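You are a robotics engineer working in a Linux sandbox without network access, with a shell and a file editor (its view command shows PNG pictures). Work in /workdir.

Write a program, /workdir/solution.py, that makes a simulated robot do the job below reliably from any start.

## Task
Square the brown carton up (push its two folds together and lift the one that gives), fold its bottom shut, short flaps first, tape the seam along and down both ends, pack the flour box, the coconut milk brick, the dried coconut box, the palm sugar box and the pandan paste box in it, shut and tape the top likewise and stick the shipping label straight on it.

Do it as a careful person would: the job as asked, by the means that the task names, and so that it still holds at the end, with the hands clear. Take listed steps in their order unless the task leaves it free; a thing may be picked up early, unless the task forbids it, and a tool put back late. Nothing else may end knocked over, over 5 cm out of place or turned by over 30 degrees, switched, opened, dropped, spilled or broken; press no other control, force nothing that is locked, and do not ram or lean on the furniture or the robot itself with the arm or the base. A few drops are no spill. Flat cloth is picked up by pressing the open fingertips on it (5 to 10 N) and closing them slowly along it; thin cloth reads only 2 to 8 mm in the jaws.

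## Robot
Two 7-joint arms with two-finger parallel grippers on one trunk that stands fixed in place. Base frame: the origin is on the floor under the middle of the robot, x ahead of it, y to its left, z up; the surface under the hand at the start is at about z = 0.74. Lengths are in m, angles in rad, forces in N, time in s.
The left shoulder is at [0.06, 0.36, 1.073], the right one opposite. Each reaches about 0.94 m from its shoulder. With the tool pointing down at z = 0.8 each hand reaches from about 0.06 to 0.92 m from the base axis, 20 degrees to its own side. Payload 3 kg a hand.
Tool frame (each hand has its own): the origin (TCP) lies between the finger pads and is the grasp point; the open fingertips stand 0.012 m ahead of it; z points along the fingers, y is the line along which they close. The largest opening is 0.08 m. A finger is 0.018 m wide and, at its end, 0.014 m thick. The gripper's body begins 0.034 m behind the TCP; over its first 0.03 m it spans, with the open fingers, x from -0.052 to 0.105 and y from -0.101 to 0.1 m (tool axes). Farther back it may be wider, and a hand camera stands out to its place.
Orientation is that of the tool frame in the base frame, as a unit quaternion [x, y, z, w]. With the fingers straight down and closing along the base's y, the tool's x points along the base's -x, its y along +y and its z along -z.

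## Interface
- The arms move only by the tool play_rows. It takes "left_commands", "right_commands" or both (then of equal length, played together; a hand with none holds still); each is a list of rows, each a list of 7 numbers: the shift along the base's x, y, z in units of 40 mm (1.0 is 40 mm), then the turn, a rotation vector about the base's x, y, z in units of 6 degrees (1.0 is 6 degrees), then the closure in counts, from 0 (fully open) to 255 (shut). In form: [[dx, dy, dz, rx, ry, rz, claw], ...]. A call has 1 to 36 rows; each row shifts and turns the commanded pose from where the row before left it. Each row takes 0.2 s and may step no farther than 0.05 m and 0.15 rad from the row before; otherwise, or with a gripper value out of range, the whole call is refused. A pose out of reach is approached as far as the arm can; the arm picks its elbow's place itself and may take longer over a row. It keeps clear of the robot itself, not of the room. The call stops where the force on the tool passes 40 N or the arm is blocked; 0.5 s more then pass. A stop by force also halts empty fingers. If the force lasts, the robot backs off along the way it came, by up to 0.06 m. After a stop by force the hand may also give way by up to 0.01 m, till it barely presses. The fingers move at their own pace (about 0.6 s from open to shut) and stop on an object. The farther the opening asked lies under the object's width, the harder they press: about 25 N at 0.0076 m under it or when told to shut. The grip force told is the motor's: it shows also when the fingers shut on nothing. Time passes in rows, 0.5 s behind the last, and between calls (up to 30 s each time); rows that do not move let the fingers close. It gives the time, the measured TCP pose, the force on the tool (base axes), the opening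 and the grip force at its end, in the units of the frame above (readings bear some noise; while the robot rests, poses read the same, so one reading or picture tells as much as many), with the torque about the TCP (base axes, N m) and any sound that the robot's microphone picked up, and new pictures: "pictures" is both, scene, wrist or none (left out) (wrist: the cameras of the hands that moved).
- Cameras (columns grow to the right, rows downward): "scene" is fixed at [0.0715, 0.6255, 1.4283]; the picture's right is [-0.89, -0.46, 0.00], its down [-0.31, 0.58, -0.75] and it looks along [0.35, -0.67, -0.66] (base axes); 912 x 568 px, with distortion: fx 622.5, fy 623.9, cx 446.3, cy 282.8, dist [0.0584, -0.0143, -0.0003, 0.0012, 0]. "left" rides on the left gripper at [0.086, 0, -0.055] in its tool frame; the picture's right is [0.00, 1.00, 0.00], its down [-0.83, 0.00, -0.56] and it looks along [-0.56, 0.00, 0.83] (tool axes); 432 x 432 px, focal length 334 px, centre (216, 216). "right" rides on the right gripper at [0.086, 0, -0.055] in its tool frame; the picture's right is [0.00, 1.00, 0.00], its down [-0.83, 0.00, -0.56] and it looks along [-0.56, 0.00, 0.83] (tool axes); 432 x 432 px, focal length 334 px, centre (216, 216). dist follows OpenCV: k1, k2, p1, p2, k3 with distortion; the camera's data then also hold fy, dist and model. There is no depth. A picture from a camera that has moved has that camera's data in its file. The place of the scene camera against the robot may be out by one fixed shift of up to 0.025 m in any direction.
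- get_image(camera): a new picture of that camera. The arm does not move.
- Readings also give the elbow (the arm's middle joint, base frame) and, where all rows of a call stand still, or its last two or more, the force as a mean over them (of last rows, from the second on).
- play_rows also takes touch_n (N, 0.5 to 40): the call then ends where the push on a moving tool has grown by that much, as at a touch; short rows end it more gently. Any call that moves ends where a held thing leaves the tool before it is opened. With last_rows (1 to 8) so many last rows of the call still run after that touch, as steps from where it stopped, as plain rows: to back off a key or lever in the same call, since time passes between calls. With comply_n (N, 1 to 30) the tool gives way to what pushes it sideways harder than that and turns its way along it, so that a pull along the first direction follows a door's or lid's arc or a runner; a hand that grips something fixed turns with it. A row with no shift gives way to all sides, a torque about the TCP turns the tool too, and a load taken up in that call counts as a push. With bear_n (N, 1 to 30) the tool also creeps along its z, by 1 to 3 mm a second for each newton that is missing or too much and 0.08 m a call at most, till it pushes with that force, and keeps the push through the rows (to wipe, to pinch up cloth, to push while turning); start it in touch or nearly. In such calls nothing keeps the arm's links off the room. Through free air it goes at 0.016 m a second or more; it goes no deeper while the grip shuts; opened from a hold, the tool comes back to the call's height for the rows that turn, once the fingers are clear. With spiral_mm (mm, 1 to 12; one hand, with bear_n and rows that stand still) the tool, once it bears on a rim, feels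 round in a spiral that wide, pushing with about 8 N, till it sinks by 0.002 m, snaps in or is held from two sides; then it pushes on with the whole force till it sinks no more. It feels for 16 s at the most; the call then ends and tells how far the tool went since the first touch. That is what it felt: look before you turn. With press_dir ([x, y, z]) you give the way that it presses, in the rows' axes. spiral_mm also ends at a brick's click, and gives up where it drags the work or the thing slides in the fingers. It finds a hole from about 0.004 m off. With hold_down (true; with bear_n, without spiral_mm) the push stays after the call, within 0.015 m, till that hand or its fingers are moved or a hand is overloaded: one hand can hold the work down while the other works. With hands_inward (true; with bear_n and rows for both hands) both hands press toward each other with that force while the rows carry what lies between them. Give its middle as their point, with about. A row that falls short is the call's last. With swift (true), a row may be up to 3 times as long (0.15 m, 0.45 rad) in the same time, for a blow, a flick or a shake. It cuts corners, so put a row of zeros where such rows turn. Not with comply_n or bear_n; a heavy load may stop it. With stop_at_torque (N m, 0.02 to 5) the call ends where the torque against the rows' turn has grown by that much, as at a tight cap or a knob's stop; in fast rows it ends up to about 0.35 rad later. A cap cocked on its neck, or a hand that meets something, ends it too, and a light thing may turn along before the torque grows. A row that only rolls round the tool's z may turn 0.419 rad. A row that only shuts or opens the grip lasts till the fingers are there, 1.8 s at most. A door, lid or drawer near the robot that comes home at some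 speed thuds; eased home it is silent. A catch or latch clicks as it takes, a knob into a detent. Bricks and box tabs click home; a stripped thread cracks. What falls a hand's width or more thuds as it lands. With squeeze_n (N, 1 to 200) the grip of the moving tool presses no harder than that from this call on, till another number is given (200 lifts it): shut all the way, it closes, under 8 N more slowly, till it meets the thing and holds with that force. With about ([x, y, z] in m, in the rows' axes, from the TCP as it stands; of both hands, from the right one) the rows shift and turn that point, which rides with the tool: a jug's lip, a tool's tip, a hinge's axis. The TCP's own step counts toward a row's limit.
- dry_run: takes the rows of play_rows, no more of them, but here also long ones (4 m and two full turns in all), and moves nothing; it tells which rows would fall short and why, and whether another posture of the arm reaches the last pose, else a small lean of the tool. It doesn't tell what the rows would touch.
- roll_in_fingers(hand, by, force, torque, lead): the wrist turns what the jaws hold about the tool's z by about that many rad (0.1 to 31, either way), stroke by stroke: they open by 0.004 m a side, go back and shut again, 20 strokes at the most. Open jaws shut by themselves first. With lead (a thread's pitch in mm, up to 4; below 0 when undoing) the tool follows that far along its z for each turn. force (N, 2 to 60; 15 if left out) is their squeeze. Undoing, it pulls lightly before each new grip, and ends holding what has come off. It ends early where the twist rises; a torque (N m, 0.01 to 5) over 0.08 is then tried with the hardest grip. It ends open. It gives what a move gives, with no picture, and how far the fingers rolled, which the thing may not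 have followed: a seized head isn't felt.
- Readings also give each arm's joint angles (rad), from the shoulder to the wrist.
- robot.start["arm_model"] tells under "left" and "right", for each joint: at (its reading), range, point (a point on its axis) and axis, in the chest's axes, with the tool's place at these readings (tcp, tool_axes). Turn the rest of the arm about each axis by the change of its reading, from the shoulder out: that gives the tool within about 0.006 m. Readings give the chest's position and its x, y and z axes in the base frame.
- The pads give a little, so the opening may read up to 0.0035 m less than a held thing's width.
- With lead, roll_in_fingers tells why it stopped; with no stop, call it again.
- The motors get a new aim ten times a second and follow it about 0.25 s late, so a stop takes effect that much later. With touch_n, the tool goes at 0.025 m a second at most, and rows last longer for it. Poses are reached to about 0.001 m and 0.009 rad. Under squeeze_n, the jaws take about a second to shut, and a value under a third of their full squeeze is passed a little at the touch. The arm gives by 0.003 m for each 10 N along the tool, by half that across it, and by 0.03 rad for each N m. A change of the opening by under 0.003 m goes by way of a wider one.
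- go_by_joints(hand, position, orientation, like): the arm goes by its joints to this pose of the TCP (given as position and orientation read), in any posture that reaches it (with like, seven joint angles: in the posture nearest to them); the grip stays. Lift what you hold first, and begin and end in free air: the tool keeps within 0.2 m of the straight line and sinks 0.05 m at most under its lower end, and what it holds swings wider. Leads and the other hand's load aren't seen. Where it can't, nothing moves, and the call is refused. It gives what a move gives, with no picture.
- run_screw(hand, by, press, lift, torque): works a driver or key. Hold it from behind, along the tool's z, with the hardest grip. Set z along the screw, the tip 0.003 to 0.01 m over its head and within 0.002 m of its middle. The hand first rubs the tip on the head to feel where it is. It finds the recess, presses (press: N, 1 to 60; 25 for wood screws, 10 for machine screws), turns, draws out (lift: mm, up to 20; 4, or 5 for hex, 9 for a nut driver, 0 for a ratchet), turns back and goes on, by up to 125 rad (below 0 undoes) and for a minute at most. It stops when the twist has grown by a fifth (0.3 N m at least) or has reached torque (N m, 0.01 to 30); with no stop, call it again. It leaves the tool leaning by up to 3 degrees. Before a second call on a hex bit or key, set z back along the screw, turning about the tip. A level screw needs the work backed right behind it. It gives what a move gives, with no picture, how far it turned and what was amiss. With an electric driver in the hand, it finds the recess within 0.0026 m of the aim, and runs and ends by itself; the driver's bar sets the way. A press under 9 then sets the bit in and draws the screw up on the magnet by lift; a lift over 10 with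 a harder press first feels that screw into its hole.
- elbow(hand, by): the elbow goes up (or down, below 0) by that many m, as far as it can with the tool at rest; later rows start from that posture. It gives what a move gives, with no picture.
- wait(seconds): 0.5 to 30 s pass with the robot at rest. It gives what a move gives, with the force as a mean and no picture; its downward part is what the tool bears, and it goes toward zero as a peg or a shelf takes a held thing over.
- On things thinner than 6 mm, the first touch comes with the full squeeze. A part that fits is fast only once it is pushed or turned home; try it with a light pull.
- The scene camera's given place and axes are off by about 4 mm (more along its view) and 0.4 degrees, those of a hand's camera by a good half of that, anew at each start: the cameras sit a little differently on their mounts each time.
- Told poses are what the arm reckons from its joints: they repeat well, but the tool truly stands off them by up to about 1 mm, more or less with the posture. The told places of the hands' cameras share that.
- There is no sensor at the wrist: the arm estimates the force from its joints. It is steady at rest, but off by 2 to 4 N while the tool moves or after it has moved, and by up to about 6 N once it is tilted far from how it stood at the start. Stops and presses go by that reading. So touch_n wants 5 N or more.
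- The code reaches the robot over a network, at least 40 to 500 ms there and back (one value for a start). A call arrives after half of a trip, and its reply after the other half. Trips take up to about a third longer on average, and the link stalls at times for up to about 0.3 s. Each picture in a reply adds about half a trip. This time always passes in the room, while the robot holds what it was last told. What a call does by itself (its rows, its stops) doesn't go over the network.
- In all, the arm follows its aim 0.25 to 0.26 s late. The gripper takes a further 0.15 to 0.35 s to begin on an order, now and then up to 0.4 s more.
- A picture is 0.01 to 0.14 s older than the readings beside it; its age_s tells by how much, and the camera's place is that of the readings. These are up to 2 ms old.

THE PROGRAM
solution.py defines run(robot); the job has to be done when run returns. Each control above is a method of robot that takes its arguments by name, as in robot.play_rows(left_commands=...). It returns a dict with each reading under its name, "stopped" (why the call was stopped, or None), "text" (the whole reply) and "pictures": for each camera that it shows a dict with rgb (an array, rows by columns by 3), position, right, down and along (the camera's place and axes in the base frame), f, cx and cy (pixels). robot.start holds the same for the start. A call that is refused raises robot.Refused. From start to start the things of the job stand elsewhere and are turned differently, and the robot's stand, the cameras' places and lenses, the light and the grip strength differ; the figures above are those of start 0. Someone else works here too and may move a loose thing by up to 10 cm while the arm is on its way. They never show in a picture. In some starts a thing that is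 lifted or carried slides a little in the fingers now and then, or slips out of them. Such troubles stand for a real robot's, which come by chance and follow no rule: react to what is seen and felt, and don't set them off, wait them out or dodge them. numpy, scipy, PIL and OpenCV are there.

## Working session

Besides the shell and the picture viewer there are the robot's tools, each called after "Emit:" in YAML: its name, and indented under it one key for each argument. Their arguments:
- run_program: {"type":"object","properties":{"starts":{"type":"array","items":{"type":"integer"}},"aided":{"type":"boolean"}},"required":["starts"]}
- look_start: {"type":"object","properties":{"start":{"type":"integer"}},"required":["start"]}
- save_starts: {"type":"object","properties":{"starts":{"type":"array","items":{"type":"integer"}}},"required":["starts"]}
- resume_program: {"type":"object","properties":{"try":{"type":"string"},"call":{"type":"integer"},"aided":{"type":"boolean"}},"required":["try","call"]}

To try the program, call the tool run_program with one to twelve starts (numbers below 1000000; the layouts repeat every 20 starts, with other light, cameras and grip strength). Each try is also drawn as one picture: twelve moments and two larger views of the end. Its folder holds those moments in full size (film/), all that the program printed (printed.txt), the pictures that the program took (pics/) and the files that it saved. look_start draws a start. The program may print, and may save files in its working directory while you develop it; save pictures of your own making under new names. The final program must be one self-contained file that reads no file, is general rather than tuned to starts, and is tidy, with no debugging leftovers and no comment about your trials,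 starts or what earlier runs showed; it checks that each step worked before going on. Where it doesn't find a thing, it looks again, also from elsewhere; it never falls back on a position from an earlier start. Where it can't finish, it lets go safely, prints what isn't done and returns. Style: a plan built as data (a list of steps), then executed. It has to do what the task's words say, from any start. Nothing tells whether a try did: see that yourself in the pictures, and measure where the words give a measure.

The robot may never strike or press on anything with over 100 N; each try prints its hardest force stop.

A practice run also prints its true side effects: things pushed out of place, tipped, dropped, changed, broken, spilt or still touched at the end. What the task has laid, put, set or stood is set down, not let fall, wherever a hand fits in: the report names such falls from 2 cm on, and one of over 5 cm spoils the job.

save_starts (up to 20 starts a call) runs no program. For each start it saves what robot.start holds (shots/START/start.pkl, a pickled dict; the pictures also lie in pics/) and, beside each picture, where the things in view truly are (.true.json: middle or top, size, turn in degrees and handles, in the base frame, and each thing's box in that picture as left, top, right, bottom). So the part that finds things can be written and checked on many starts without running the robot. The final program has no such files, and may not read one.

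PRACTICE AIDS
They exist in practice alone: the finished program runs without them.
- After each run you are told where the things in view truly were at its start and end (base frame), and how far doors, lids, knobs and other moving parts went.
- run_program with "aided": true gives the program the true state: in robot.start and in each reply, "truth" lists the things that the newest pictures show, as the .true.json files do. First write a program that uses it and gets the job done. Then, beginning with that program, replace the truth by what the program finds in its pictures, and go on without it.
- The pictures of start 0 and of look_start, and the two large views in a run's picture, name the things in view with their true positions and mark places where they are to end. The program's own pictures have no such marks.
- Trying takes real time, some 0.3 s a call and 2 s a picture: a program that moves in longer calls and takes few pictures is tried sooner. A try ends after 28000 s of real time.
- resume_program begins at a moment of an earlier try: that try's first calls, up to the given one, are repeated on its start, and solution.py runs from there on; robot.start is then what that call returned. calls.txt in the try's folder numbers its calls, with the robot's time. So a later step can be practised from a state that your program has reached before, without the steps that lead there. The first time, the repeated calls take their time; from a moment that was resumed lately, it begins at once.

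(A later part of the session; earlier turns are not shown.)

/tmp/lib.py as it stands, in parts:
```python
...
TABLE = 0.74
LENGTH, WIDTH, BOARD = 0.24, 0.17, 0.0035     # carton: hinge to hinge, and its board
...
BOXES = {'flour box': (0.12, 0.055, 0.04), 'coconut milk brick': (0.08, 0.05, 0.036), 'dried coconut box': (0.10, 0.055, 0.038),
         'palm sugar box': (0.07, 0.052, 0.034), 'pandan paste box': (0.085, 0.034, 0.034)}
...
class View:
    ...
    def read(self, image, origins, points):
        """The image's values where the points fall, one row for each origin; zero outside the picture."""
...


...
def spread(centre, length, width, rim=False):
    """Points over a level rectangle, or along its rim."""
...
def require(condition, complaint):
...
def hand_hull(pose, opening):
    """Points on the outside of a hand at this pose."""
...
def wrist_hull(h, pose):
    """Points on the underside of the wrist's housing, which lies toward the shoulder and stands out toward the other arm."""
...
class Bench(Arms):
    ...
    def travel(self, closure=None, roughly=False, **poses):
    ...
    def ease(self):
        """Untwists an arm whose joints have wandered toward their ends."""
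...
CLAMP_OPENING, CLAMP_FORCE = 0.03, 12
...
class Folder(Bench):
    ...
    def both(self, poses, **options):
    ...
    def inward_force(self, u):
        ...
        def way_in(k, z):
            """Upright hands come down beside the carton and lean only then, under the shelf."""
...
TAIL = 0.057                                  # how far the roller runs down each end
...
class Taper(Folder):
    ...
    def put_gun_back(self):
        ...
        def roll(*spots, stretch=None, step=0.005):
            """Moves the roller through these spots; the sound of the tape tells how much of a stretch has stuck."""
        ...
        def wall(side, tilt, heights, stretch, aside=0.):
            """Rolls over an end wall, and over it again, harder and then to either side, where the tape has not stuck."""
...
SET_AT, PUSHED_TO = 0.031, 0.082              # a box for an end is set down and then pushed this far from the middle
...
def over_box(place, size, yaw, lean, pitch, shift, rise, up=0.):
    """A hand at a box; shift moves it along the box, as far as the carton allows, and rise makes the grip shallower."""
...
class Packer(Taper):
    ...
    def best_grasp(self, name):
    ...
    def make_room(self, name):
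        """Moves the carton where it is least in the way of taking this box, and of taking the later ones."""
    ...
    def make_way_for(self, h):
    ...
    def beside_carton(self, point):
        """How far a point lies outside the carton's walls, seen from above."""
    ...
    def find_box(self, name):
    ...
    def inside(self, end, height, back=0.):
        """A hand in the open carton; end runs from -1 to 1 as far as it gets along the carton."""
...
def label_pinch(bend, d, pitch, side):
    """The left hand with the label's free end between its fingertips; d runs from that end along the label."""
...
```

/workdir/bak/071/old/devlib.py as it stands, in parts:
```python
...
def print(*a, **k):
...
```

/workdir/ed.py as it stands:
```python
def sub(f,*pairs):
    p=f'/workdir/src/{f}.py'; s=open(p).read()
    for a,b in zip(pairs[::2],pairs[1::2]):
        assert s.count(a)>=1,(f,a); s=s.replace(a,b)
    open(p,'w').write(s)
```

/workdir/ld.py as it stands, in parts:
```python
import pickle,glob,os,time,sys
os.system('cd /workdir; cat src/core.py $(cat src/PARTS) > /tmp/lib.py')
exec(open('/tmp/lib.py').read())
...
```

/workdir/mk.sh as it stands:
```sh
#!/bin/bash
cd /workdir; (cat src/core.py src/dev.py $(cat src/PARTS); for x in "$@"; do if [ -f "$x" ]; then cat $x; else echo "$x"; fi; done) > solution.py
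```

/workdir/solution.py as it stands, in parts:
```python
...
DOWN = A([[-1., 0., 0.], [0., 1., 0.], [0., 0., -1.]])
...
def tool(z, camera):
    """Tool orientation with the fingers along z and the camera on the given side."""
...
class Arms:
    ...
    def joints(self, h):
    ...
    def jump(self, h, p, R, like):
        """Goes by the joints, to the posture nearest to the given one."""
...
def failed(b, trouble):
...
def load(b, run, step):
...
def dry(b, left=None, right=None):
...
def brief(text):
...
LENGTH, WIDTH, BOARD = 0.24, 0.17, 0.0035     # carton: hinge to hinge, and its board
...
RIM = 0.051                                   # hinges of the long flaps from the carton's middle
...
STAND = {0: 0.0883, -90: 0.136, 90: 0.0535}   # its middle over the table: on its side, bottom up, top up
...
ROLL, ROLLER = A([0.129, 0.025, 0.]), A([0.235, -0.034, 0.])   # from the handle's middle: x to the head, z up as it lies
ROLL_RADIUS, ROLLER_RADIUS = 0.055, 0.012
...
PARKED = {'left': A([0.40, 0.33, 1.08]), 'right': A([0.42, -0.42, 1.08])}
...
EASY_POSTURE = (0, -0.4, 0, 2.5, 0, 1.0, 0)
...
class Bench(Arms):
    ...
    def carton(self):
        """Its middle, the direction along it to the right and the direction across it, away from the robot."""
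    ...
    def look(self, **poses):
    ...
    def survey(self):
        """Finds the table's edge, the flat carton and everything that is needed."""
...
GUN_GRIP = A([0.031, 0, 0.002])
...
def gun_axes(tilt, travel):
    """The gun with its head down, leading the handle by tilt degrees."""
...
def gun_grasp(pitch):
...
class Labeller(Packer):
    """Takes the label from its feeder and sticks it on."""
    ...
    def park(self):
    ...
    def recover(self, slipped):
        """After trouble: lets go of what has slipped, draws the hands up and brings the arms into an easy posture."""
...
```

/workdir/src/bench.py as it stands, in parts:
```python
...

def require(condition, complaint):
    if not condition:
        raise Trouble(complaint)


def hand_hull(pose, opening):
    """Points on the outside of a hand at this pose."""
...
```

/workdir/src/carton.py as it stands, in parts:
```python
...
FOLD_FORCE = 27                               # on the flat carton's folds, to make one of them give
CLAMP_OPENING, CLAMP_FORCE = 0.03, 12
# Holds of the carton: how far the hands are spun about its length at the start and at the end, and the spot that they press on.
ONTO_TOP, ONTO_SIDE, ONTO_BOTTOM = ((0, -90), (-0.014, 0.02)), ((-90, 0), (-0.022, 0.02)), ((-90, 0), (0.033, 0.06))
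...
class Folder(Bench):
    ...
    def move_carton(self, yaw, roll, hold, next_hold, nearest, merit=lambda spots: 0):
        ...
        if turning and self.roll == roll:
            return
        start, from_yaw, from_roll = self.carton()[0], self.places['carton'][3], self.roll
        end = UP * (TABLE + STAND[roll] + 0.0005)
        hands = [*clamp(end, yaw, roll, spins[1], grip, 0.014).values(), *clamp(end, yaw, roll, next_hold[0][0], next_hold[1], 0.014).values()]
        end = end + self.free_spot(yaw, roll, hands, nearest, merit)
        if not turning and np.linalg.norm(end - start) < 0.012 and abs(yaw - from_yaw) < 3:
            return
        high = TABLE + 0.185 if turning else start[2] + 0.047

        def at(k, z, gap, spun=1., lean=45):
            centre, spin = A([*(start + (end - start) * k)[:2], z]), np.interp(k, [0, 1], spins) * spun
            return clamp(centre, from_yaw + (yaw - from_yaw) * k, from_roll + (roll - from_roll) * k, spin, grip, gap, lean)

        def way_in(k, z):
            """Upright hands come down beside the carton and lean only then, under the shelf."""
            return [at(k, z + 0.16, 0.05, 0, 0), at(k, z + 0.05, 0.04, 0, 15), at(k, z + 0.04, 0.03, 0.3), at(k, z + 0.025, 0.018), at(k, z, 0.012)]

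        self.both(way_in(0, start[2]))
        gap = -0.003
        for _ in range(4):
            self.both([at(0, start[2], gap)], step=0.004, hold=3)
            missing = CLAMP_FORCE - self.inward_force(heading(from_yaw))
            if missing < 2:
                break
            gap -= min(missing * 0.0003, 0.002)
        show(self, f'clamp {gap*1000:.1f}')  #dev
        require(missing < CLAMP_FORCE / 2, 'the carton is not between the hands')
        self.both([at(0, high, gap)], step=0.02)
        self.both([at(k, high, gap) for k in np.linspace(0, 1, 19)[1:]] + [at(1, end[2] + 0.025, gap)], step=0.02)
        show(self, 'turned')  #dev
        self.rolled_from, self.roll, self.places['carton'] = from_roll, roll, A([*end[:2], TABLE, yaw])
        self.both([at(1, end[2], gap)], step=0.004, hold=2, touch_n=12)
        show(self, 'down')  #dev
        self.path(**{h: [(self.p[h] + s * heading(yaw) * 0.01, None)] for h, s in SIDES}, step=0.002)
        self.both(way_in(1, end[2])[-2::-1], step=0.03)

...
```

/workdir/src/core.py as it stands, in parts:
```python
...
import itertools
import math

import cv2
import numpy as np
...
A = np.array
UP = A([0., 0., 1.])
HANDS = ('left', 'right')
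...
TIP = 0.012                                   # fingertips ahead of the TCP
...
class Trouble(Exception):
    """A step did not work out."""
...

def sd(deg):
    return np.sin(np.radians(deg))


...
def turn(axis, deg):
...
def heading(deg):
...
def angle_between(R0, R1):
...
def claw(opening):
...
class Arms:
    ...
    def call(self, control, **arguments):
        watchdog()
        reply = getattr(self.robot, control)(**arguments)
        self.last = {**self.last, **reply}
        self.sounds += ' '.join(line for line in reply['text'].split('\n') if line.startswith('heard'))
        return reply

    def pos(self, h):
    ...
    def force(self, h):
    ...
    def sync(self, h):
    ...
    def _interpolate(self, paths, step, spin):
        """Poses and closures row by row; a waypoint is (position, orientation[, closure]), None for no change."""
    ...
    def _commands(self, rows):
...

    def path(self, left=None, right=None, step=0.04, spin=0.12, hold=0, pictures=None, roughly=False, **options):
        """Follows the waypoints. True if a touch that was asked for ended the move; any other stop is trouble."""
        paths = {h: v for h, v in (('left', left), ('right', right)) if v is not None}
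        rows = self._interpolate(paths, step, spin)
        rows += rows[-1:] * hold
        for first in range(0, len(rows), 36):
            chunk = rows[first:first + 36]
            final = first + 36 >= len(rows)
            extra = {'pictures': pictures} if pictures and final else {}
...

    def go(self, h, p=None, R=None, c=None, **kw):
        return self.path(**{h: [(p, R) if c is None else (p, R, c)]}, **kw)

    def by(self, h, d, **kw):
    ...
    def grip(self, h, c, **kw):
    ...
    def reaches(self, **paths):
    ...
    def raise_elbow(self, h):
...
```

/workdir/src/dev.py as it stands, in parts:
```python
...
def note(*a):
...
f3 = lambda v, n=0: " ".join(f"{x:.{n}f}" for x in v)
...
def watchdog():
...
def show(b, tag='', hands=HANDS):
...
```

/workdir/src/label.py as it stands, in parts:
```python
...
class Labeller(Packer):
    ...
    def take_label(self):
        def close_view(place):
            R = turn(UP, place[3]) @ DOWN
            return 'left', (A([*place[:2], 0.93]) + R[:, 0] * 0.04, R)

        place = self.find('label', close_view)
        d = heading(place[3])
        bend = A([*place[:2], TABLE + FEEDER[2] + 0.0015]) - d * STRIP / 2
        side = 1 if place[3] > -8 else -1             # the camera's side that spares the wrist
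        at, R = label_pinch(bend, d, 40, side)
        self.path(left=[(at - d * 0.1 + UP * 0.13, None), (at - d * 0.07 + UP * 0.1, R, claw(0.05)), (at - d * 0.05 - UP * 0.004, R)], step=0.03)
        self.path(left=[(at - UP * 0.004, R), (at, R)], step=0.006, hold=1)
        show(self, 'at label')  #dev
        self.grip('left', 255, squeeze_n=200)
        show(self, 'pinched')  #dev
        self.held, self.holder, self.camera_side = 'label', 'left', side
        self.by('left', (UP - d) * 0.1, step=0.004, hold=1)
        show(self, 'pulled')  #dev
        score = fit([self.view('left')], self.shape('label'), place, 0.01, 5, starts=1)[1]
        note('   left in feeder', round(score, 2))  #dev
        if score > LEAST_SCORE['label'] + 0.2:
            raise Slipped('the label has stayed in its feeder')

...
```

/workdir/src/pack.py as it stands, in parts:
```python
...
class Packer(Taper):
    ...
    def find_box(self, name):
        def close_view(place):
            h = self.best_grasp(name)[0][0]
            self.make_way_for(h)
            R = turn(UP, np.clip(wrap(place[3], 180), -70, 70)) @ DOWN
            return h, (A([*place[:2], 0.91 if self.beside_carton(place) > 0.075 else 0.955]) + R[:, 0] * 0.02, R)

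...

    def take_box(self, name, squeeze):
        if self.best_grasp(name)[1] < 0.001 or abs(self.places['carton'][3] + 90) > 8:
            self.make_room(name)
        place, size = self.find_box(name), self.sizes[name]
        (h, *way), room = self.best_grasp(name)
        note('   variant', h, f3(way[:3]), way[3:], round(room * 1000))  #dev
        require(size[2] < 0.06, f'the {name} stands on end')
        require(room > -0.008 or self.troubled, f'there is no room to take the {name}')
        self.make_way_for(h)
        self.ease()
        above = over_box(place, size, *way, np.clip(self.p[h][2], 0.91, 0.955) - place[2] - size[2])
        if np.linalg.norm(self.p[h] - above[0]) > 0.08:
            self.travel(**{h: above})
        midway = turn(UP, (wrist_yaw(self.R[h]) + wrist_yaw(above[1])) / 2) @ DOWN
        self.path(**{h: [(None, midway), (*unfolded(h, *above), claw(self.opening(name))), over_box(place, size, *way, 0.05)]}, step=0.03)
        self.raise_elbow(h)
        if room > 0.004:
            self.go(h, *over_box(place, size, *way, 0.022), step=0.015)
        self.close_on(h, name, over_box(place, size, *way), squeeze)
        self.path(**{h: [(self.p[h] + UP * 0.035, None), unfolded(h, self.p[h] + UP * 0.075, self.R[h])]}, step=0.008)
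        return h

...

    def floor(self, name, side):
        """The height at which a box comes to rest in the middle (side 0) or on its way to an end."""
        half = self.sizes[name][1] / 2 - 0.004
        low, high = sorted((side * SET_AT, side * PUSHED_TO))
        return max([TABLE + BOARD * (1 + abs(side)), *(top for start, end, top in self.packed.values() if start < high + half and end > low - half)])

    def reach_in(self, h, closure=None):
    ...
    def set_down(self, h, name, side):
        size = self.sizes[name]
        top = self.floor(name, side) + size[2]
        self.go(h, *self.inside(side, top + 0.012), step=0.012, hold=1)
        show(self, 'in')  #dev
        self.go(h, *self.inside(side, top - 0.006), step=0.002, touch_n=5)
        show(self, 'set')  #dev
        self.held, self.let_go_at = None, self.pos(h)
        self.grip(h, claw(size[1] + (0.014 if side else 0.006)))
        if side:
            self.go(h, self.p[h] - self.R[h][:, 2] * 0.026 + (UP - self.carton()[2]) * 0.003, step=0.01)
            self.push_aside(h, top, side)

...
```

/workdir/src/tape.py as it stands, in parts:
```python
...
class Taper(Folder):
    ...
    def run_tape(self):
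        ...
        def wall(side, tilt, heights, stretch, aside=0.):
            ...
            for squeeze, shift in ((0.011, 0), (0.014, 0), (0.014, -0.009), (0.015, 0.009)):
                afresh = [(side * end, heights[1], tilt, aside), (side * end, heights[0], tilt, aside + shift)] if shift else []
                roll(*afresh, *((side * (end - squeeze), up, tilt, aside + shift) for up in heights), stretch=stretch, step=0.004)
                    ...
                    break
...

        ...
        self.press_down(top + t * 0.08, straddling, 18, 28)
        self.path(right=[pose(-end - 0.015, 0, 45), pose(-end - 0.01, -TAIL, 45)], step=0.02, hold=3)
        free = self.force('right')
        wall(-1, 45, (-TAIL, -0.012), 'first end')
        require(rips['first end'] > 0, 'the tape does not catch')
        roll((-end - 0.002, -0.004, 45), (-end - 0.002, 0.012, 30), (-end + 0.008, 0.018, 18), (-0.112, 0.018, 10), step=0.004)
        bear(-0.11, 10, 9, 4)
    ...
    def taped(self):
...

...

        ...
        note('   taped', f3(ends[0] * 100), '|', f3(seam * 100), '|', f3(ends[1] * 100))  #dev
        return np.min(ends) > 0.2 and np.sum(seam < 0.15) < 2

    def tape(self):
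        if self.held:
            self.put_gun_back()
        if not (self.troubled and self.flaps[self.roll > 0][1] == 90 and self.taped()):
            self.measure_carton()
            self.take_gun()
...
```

```bash
cd /workdir; python3 - <<'EOF'
from ed import sub
s=open('src/core.py').read()
a=s.index("    def path(self"); b=s.index("    def go(self")
s=s[:a]+'''    def path(self, left=None, right=None, step=0.04, spin=0.12, hold=0, roughly=False, **options):
        """Follows the waypoints. True if a touch that was asked for ended the move; any other stop is trouble."""
        rows = self._interpolate({h: v for h, v in (('left', left), ('right', right)) if v is not None}, step, spin)
        rows, goal, setbacks = rows + rows[-1:] * hold, rows[-1], 0
        while rows:
            reply = self.call('play_rows', **self._commands(rows[:36]), **options)
            why, short = reply['stopped'], dict(re.findall(r'(left|right) hand out of reach\\D*(\\d+)', reply['text']))
            played = min([36, len(rows), *map(int, short.values())])
            for h, pose in rows[played - 1].items():
                self.p[h], self.R[h], self.c[h] = pose
            if why:
                note('STOPPED', why)  #dev
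                touched, slipped = 'as was asked' in why, 'left the tool' in why
                for h in rows[0] if touched or slipped else HANDS:
                    self.sync(h)
                if touched:
                    return True
                raise (Slipped if slipped else Trouble)(why)
            rows, setbacks = rows[played:], setbacks + bool(short)
            for h in short:
                note('SHORT', len(rows), [l[:160] for l in reply['text'].split('\\n') if 'short' in l])  #dev
                self.sync(h)
                there = np.linalg.norm(self.p[h] - goal[h][0]) < 0.009 and angle_between(self.R[h], goal[h][1]) < 1.6
                if there or setbacks > 2 or not rows:
                    require(there or roughly, f'the {h} hand cannot get there')
                    rows = [{k: pose for k, pose in row.items() if k != h} for row in rows if len(row) > 1]
            if short and rows:                        # a row that falls short ends the call; the way goes on from a later one
                rows = rows[min(2, len(rows) - 1):]
                rows = self._interpolate({h: [pose] for h, pose in rows[0].items()}, step, spin) + rows[1:]
        return False

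'''+s[b:]
s=s.replace("import math\n","import math\nimport re\n").replace("        watchdog()\n","        watchdog()  #dev\n")
s=s.replace('''def sd(deg):''','''def require(condition, complaint):
    if not condition:
        raise Trouble(complaint)


def sd(deg):''')
open('src/core.py','w').write(s)
sub('bench','''def require(condition, complaint):
    if not condition:
        raise Trouble(complaint)


''','')

sub('carton',"CLAMP_OPENING, CLAMP_FORCE = 0.03, 12\n","CLAMP_OPENING, CLAMP_FORCE, CLAMP_FORCE_PER_BOX = 0.03, 12, 1.3\n",
"        high = TABLE + 0.185 if turning else start[2] + 0.047\n","        high = TABLE + 0.185 if turning else start[2] + (0.047 if len(self.packed) < len(BOXES) else 0.015)\n",
"""        self.both(way_in(0, start[2]))
        gap = -0.003
""","""        for spins in [spins] if turning else [(spin, spin) for spin in (spins[0], spins[0] / 2, 0)]:
            poses = [*way_in(0, start[2]), at(0, high, 0), at(1, high, 0), *way_in(1, end[2])[:0:-1]]
            if self.reaches(**{h: [pose[h] for pose in poses] for h in HANDS}):
                break
        note('   spins', spins)  #dev
        self.both(way_in(0, start[2]))
        gap = -0.003
""",
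"            missing = CLAMP_FORCE - self.inward_force(heading(from_yaw))\n","            missing = CLAMP_FORCE + CLAMP_FORCE_PER_BOX * len(self.packed) - self.inward_force(heading(from_yaw))\n",
"        require(missing < CLAMP_FORCE / 2, 'the carton is not between the hands')\n","        require(self.inward_force(heading(from_yaw)) > CLAMP_FORCE / 2, 'the carton is not between the hands')\n",
"[at(1, end[2] + 0.025, gap)], step=0.02)","[at(1, min(high, end[2] + 0.025), gap)], step=0.02)")

sub('tape',"afresh = [(side * end, heights[1], tilt, aside),","afresh = [(side * end, heights[-1], tilt, aside),",
"""        self.path(right=[pose(-end - 0.015, 0, 45), pose(-end - 0.01, -TAIL, 45)], step=0.02, hold=3)
        free = self.force('right')
        wall(-1, 45, (-TAIL, -0.012), 'first end')
""","""        for steep in (53, 49, 45):
            if self.reaches(right=[pose(-end - 0.015, 0, steep), pose(-end - 0.01, -TAIL, steep), pose(-end + 0.014, -0.007, steep)]):
                break
        self.path(right=[pose(-end - 0.015, 0, steep), pose(-end - 0.01, -TAIL, steep)], step=0.02, hold=3)
        free = self.force('right')
        wall(-1, steep, (-TAIL, -0.007, -TAIL, -0.012), 'first end')
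""",
"roll((-end - 0.002, -0.004, 45), ","roll((-end - 0.002, -0.004, steep), ",
"return np.min(ends) > 0.2 and","return np.min(ends) > 0.1 and",
"""            self.put_gun_back()
        if not (self.troubled""","""            self.put_gun_back()
            self.ease()
        if not (self.troubled""")

sub('label',"""        at, R = label_pinch(bend, d, 40, side)
        self.path(left=[(at - d * 0.1 + UP * 0.13, None), (at - d * 0.07 + UP * 0.1, R, claw(0.05)), (at - d * 0.05 - UP * 0.004, R)], step=0.03)
        self.path(left=[(at - UP * 0.004, R), (at, R)], step=0.006, hold=1)
""","""        before = -d * 0.016 - UP * 0.004

        def room(pitch):
            hull = hand_hull(label_pinch(bend, d, pitch, side), 0.05)
            return min(self.room(np.vstack([hull, hull + before]), self.blocks(['label'])), 0.012)

        pitch = max((40, 45, 50), key=room)
        note('   pitch', pitch, round(room(pitch) * 1000))  #dev
        at, R = label_pinch(bend, d, pitch, side)
        self.path(left=[(at - d * 0.1 + UP * 0.13, None), (at - d * 0.05 + UP * 0.1, R, claw(0.01 + pitch / 1000)), (at + before + UP * 0.04, R)], step=0.03)
        self.path(left=[(at + before, R), (at - UP * 0.004, R), (at, R)], step=0.006, hold=1)
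""")

sub('pack',"0.91 if self.beside_carton(place) > 0.075 else 0.955","0.91 if self.beside_carton(place) > 0.13 and self.sizes[name][2] < 0.06 else 0.97",
"np.clip(self.p[h][2], 0.91, 0.955)","np.clip(self.p[h][2], 0.91, 0.97)",
"""    def take_box(self, name, squeeze):
        if self.best_grasp(name)[1] < 0.001 or abs(self.places['carton'][3] + 90) > 8:
            self.make_room(name)
        place, size = self.find_box(name), self.sizes[name]
        (h, *way), room = self.best_grasp(name)
""",'''    def drag_clear(self, name):
        """Draws a box out of a tight spot, or over from its end, with the shut fingertips on its top."""
        place, size, blocks = self.places[name], self.sizes[name], self.blocks([name])
        standing = size[2] > 0.06
        outline = place[:3] + A(spread(UP * 0.02, *size[:2], rim=True)) @ turn(UP, place[3]).T

        def merit(d):
            squeezed = min(self.room(outline + d * k, blocks) for k in (0.25, 0.5, 0.75, 1)) - min(self.room(outline, blocks) - 0.001, 0.004)
            if squeezed < 0 or (outline + d)[:, 0].min() < self.front + 0.015:
                return min(squeezed, 0) - 1
            self.places[name] = place + [*d, 0]
            room, self.places[name] = self.best_grasp(name)[1], place
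            return min(room, 0.014) - 0.06 * np.linalg.norm(d)

        def pressing(yaw, lean, pitch):
            R = over_box(place, size, yaw, lean, pitch, 0, 0)[1]
            return place[:3] + UP * (size[2] + 0.014 * abs(R[2, 1]) + 0.009 * abs(R[2, 0])) - R[:, 2] * TIP, R

        def ease_of(way):
            hull = np.vstack([hand_hull(pressing(*way), 0), wrist_hull(h, pressing(*way))])
            return min(self.room(np.vstack([hull, hull + d / 2, hull + d]), blocks), 0.01) - 0.00002 * (abs(way[0] - 20) + way[1] ** 2 + way[2] ** 2 / 2)

        turns, lengths = ((90, 270), (size[2],)) if standing else (range(0, 360, 30), (0.03, 0.055, 0.08))
        d = max((heading(place[3] + a) * length for a in turns for length in lengths), key=merit)
        h = self.best_grasp(name)[0][0]
        way = max(itertools.product(range(-75, 121, 15), (0, -8, 8, -16, 16), (0, -12, 12)), key=ease_of)
        note('   drag', h, f3(d[:2] * 1000), way, f3([self.best_grasp(name)[1] * 1000, merit(d) * 1000, ease_of(way) * 1000]))  #dev
        if merit(d) < (-1 if standing else self.best_grasp(name)[1]) or ease_of(way) < -0.008:
            return
        p, R = pressing(*way)
        self.make_way_for(h)
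        self.travel(255, **{h: (A([*p[:2], 0.97]), R)})
        self.raise_elbow(h)
        self.go(h, p + UP * 0.012, step=0.02, hold=2, squeeze_n=8)
        require(self.go(h, p - UP * 0.008, step=0.002, touch_n=5), f'the {name} is not under the fingertips')
        show(self, 'on top', [h])  #dev
        self.path(**{h: [(self.p[h] - UP * 0.0012, None), (self.p[h] - UP * 0.0012 + d, None)]}, step=0.005, hold=1)
        show(self, 'dragged', [h])  #dev
        self.by(h, UP * 0.06, step=0.015)
        self.places[name] = place + [*d, 0]
        self.find_box(name)

    def take_box(self, name, squeeze):
        if self.best_grasp(name)[1] < 0.001 or abs(self.places['carton'][3] + 90) > 8:
            self.make_room(name)
        self.find_box(name)
        for _ in range(2):
            if self.sizes[name][2] > 0.06 or self.best_grasp(name)[1] < 0.004 * self.troubled:
                self.drag_clear(name)
        place, size = self.places[name], self.sizes[name]
        (h, *way), room = self.best_grasp(name)
''',
'''    def floor(self, name, side):
        """The height at which a box comes to rest in the middle (side 0) or on its way to an end."""
        half = self.sizes[name][1] / 2 - 0.004
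        low, high = sorted((side * SET_AT, side * PUSHED_TO))
        return max([TABLE + BOARD * (1 + abs(side)), *(top for start, end, top in self.packed.values() if start < high + half and end > low - half)])
''','''    def surface(self, low, high):
        """The highest of the boxes in this stretch of the carton's length, or else its floor, which is thicker toward the ends."""
        floor = TABLE + BOARD * (1 + (max(-low, high) > 0.06))
        return max([floor, *(top for start, end, top in self.packed.values() if start < high and end > low)])

    def middle_spot(self, name):
        """Where a box for the middle goes: onto the one that lies there, or else so near to the lower end that the next can slide across."""
        under = [(top, (start + end) / 2) for start, end, top in self.packed.values() if start < 0 < end]
        if under or len(self.packed) < 2:
            return np.clip(max(under)[1], -0.009, 0.009) if under else 0.
        side = min((-1, 1), key=lambda side: self.surface(side * PUSHED_TO, side * PUSHED_TO))
        edge = min([abs(e) for start, end, _ in self.packed.values() for e in (start, end) if e * side > 0], default=0)
        return side * np.clip(edge - self.sizes[name][1] / 2 - 0.017, 0, 0.014)

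    def floor(self, name, side):
        """The height at which a box comes to rest in the middle (side 0) or on its way to an end."""
        half = self.sizes[name][1] / 2 - 0.004
        low, high = sorted((side * SET_AT, side * PUSHED_TO)) if side else [self.middle_spot(name)] * 2
        return self.surface(low - half, high + half)
''',
'''        top = self.floor(name, side) + size[2]
        self.go(h, *self.inside(side, top + 0.012), step=0.012, hold=1)
        show(self, 'in')  #dev
        self.go(h, *self.inside(side, top - 0.006), step=0.002, touch_n=5)
        show(self, 'set')  #dev
        self.held, self.let_go_at = None, self.pos(h)
        self.grip(h, claw(size[1] + (0.014 if side else 0.006)))
        if side:
''','''        top, along = self.floor(name, side) + size[2], side * SET_AT if side else self.middle_spot(name)
        end = side or along / 0.025
        self.go(h, *self.inside(end, top + 0.012), step=0.012, hold=1)
        show(self, f'in {end:.2f} {top*1000:.0f}')  #dev
        self.go(h, *self.inside(end, self.surface(along, along) + size[2] - 0.006), step=0.002, touch_n=5)
        show(self, 'set')  #dev
        self.held, self.let_go_at = None, self.pos(h)
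        self.grip(h, claw(size[1] + (0.014 if side else 0.006)))
        if not side:
            self.by(h, UP * 0.016, step=0.008)
        elif self.p[h][2] > top - 0.015:
''')
EOF
grep -n "pictures=" src/*.py; python3 rooms.py; sed -n 1,200p mock.py | head -120
```

```text
0: |l-4 r16 |l-34 r35 |r99 r25 |r88 r11 |l89 r41
1: |l25 r36 |l54 r28 |r116,6,14,0,0 r9 |r1 r27 |l-13,-12,8,0,0 r11
2: |l-7 r24 |l-1 r45 |l-109,-12,14,0,0 r10 |r75,18,1,-14,0 r4 |l-59,-12,8,0,0 r11
3: |l-96 r44 |l12,-12,8,0,6 r-3 |l-92,-12,8,0,0 r7 |r107,12,8,0,0 r15 |l42,12,1,-14,6 r9
4: |l20 r51 |l-14 r38 |l68,6,8,0,0 r14 |r2 r56 |l29,0,1,0,0 r8
5: |l-13 r28 |l97 r23 |l-92,-12,8,0,0 r7 |r72,18,1,0,0 r6 |l0,-12,8,0,0 r11
6: |l-7 r25 |l44,-6,8,0,0 r23 |l-92,-12,8,0,0 r7 |r93,18,8,0,0 r14 |l31 r31
7: |l-6 r21 |l-33,-12,8,0,0 r12 |r81,12,8,0,0 r11 |r86,12,8,0,0 r11 |l-15,-12,8,0,0 r14
8: |l-65,-12,8,0,0 r12 |l30 r70 |r88,18,8,0,0 r14 |r93,18,8,0,0 r14 |l-15,-12,8,12,0 r3
9: |l108,12,8,0,6 r8 |l-74 r78 |r95,6,8,0,0 r17 |r108,18,14,0,0 r9 |l-15,-18,8,0,0 r10
10: |l-1 r38 |l-61 r79 |r86 r37 |r85 r19 |l100,6,14,0,0 r11
11: |l-1 r21 |l3 r50 |r86,12,8,0,0 r9 |r8 r26 |l60,12,8,0,0 r12
12: |l115,6,8,0,0 r13 |l80 r11 |r72 r39 |r-43 r26 |l86 r17
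13: |l-23 r38 |l32 r34 |l96,18,8,0,0 r8 |r24 r24 |l-115,-12,8,22,0 r5
14: |l2 r44 |l8 r41 |l-10 r32 |l9 r64 |l-71,-12,8,0,0 r9
15: |l31 r36 |l84 r46 |l98 r28 |r92,12,8,0,0 r8 |l89,6,8,22,0 r3
16: |l8 r34 |l46 r68 |r76,12,8,0,0 r10 |r18 r27 ?
17: |l-13 r42 |l39 r39 |r99 r13 |r100 r24 |l-90,-12,8,0,0 r10
18: |l75 r16 |l-65 r79 |r91,18,8,0,0 r9 |r79,6,8,0,0 r14 |l15 r32
19: |l-13 r48 |l82 r33 |r98,12,8,0,0 r12 |r92,18,8,0,0 r-2 |l116,12,14,12,0 r11
"""kinematic stand-in for the robot: python3 - < mock.py with LAY=n"""
import traceback,os,pickle,sys,numpy as np
sys.path.insert(0,'/workdir'); import bk
from bk import M,ikb,fkb,Rot,A
os.makedirs(f'/tmp/mock{LAY}',exist_ok=True); os.chdir(f'/tmp/mock{LAY}')
G={}; exec(open('/workdir/solution.py').read(),G)
Lay=pickle.load(open('/workdir/layouts.pk','rb'))[LAY]
FR=[.25,.30,.35,.30,.40,.40,.30,.35,.40,.35,.25,.35,.30,.35,.35,.30,.30,.25,.40,.30][LAY]
if 'wooden pusher' in Lay: FR=round((Lay['wooden pusher']['centre'][0]-.203)*20)/20
def tr(n,d):
    t=Lay.get(n); return A([*t['centre'][:2],.74,t['yaw']]) if t else A(d)
P={n:tr(n,[FR+.25,.2,.74,0]) for n in G['BOXES']}; P['label']=tr('shipping label',0)+[0,0,0,90]
P['carton']=tr('brown carton',[FR+.15,P['flour box'][1]-.19,.74,-90]); t=Lay.get('red tape gun')
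P['gun']=A([*t['handles'][0][:2],.74,t['yaw']]) if t else A([FR+.15,P['carton'][1]-.42,.74,10])
P['wooden pusher']=0
W=[None]; CUR=[None]; _b=G['begin']
def begin(b,n,t): W[0]=b; CUR[0]=t.replace('pack the ',''); _b(b,n,t)
G['begin']=begin
BX=lambda w:[([0,0,-.0735],[.02,.102,.0365]),([0,0,-.0735],[.032,.06,.0365]),([-.041,0,-.069],[.011,.018,.019]),([.095,0,-.07],[.015,.013,.015]),([0,0,-.19],[.045,.045,.09]),([0,w/2+.01,-.012],[.009,.01,.024]),([0,-w/2-.01,-.012],[.009,.01,.024])]
class R:
    class Refused(Exception): pass
    def __init__(s):
        s.q={h:M[h]['at'][None].copy() for h in ('left','right')}; s.pose={h:[a[0] for a in fkb(h,s.q[h])[:2]] for h in s.q}; s.w={h:.08 for h in s.q}; s.t=0; s.worst={}; s.start=s.reply()
    def reply(s,stopped=None):
        r=dict(clock=s.t,stopped=stopped,text='heard: rip rip rip snap',pictures={h:{} for h in s.q})
        for h in s.q: r.update({h+'_position':s.pose[h][0],h+'_orientation':Rot.from_matrix(s.pose[h][1]).as_quat(),h+'_ft_force':[0,12 if h=='left' else -12,0],h+'_gripper_width':s.w[h],h+'_finger_force':0,h+'_joint angles':s.q[h][0]})
        return r
    def play_rows(s,touch_n=None,**k):
        hs=[h for h in s.q if k.get(h+'_commands')]; N=len(k[hs[0]+'_commands'])
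        f=[x for x in traceback.extract_stack() if x.name not in ('path','go','by','both','travel','look','call','grip','play_rows','find')][-1]; at=f.name[:9]+':'+str(f.lineno)
        def rec(h,kind,v,p):
            key=(G['STEP'][0],h[0],at,kind[0])
            if v<s.worst.get(key,(9,))[0]: s.worst[key]=(v,kind,p.round(2))
        for i in range(N):
            for h in hs:
                r=k[h+'_commands'][i]
                assert np.linalg.norm(r[:3])*.04<=.05 and np.radians(np.linalg.norm(r[3:6])*6)<=.15,r
                p,Rm=s.pose[h]; p=p+A(r[:3])*.04; Rm=Rot.from_rotvec(np.radians(A(r[3:6])*6)).as_matrix()@Rm; s.pose[h]=[p,Rm]; s.w[h]=.08*(1-r[6]/255)
                if np.linalg.norm(r[:3])>.3 or np.linalg.norm(r[3:6])>.4 or i%3==0 or i==N-1:
                    s.q[h],e,mg=ikb(h,p[None],Rm[None],s.q[h],it=6); lo,hi=M[h]['range'].T; j=np.minimum(s.q[h][0]-lo,hi-s.q[h][0]).argmin()+1
                    rec(h,f'j{j}',-e[0]*10 if e[0]>.004 else mg[0],p)
                    Pj=fkb(h,s.q[h])[2][0]; balls=[(p-Rm[:,2]*d,.058) for d in (.12,.16,.2,.25)]+[(Pj[4],.07),(Pj[3],.09),(p+Rm@[.095,0,-.07],.02),(p+Rm@[0,.08,-.07],.04),(p+Rm@[0,-.08,-.07],.04)]
                    rec(h,'shelf',min(np.linalg.norm(np.maximum([FR+.44-q[0],1.23-q[2],q[1]-.12],0))-r_ for q,r_ in balls)-.01,p)
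                    b=W[0]
                    if b and len(b.places)>8:
                        skip=['carton']+[n for n in b.places if n in (b.held,)]+(['gun'] if 'gun' in at else [])+([CUR[0]] if G['STEP'][0] in range(12,17) else [])+(['label'] if 'label' in at or 'take_lab' in at else [])
                        rec(h,'things',b.room(G['hand_hull'](s.pose[h],s.w[h]),b.blocks(skip))-.001,p)
            if np.linalg.norm(s.pose['left'][0]-s.pose['right'][0])<.33:
                for h,o in (('left','right'),('right','left')):
                    q=(G['hand_hull'](s.pose[h],s.w[h])-s.pose[o][0])@s.pose[o][1]
                    rec('both','hands',min((lambda d:np.linalg.norm(np.maximum(d,0),axis=1)+np.minimum(d.max(1),0))(np.abs(q-c)-e).min() for c,e in BX(s.w[o]))-.006,s.pose[h][0])
        for h in hs:
            p,Rm=s.pose[h]
            if np.linalg.norm(fkb(h,s.q[h])[0][0]-p)>.03 or G['angle_between'](fkb(h,s.q[h])[1][0],Rm)>8: s.q[h]=bk.best(h,[(p,Rm)],24)[0][1]
        s.t+=.7+.2*N
        return s.reply('touch as was asked' if touch_n==7 else None)
    def go_by_joints(s,hand,position,orientation,like):
        Rm=Rot.from_quat(orientation).as_matrix(); s.pose[hand]=[A(position),Rm]; s.q[hand]=ikb(hand,A(position)[None],Rm[None],A(like,float)[None],it=30)[0]; s.t+=5; return s.reply()
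    def dry_run(s,**k): return s.reply()
    def elbow(s,**k): return s.reply()
    def wait(s,seconds): s.t+=seconds; return s.reply()
    def get_image(s,camera): return s.reply()
class V:
    def __init__(s,*a): s.eye=np.zeros(3)
seen=set()
def vouch(b,name,place,score,tol):
    if name not in seen: seen.add(name); return P[name]
    return place
def shear(b,angles,r=0):
    c,u=b.base(); t=c+u*.07+G['UP']*.07; b.look(right=G['view_pose'](t+np.cross(u,G['UP'])*.2+G['UP']*.27,t,-u)); b.shear=52 if 2 in angles else 90
G.update(View=V,fit=lambda v,sh,pl,*a,**k:(A(pl,float),1.),table_edge=lambda v,xs,ys,side:FR+.425*(side>0),vouch=vouch,snap=lambda *a:0,require=lambda *a:0); G['Folder'].measure_shear=shear; G['Taper'].taped=lambda b:(b.measure_carton(),1)[1]
G['Taper'].roller_offset=lambda b,w:0.
r=R(); G['run'](r)
pickle.dump(({k:v for k,v in r.worst.items() if v[0]<0},FR,r.t,[l.strip().replace('spot ','').replace('variant ','').replace(' room ','/').replace(' ',',') for l in open('log.txt') if 'spot' in l or 'variant' in l]),open(f'/tmp/mockres{LAY}.pk','wb'))
```

```bash
cd /workdir; python3 - <<'EOF'
from ed import sub
sub('pack','''        self.go(h, *self.inside(end, top + 0.012), step=0.012, hold=1)
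''','''        way = [self.inside(side, top + 0.012)] if side else [self.inside(0, top + 0.008), self.inside(end, top + 0.008)]
        self.path(**{h: way}, step=0.012, hold=1)
''','''        if not side:
            self.by(h, UP * 0.016, step=0.008)
        elif self.p[h][2] > top - 0.015:
            self.go(h, self.p[h] - self.R[h][:, 2] * 0.026 + (UP - self.carton()[2]) * 0.003, step=0.01)
''','''        level = self.p[h][2] > top - 0.015
        self.go(h, self.p[h] - self.R[h][:, 2] * 0.026 + (UP - self.carton()[2]) * 0.003, step=0.01)
        if side and level:
''')
import pickle,numpy as np
LS=pickle.load(open('/workdir/layouts.pk','rb'))
for n in range(20):
    t=LS[n].get('red tape gun'); print(n, t and (t['handles'][0][:2],t['yaw'], round(float(np.hypot(t['handles'][0][0]-.06,t['handles'][0][1]+.36)),3)), end='; ')
EOF
cat > exp/i2.py <<'EOF'
def run(robot):
    b = Labeller(robot); N = int(re.findall(r'\d+', os.getcwd().split('start')[-1])[0]) if 'start' in os.getcwd() else 0
    note(os.getcwd())
    b.survey(); b.park()
    p0 = b.path
    def J(tag): note('   J', tag, f3(b.pos('right')*1000), 'q', f3(b.joints('right'), 2))
    def path(*a, **k):
        r = p0(*a, **k)
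        if LOG[0]: J(traceback.extract_stack()[-2].name[:4])
        return r
    LOG = [0]; b.path = path
    def attempt(f, *a):
        try: f(*a); return True
        except (Trouble, robot.Refused) as e: failed(b, e); b.recover(isinstance(e, Slipped))
    for name in {3: ['coconut milk brick'], 19: ['palm sugar box'], 15: ['pandan paste box'], 8: ['pandan paste box'], 11: ['flour box'], 2: ['palm sugar box'], 13: ['pandan paste box']}.get(N % 20, []):
        keep = b.packed; b.packed = {}
        attempt(b.find_box, name); attempt(b.drag_clear, name); note('   room after', round(b.best_grasp(name)[1] * 1000)); b.park()
    c = A([max(.41, b.front + .115) + .05, -.12, TABLE + STAND[-90]]); u = heading(-49); w = heading(41)
    top, t = c + UP * (RIM + BOARD), -u; end = LENGTH / 2 + BOARD + ROLLER_RADIUS
    def pose(along, up, tilt, aside=0.):
        G = gun_axes(tilt, t)
        return top + t * along + UP * up + w * aside + G @ (GUN_GRIP - ROLLER), G @ gun_grasp(45)
    for variant in range(2):
        b.park(); b.jump('right', PARKED['right'], DOWN, EASY_POSTURE)
        if variant == 1:
            b.look(right=(A([*c[:2], 1.14]) + u * .135, tool(-UP, u)))
        LOG[0] = 1; ok = attempt(b.take_gun); LOG[0] = 0
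        if ok: note('    dry', [brief(dry(b, right=[pose(-end - 0.03, 0.03, 45), pose(-end - 0.01, -TAIL, k)])) for k in (45, 49, 53)])
        if b.held: attempt(b.put_gun_back)
EOF
./mk.sh "LIMIT[:]=[200,600]" exp/i2.py; python3 -c "
import ast;ast.parse(open('/workdir/solution.py').read())"
```

```text
0 ([0.428, -0.4], -2.0, 0.37); 1 ([0.368, -0.419], 11.0, 0.314); 2 None; 3 ([0.373, -0.509], 10.0, 0.347); 4 None; 5 None; 6 ([0.373, -0.509], 10.0, 0.347); 7 None; 8 None; 9 None; 10 None; 11 None; 12 None; 13 None; 14 None; 15 None; 16 None; 17 None; 18 None; 19 ([0.404, -0.452], 9.0, 0.356); 
```

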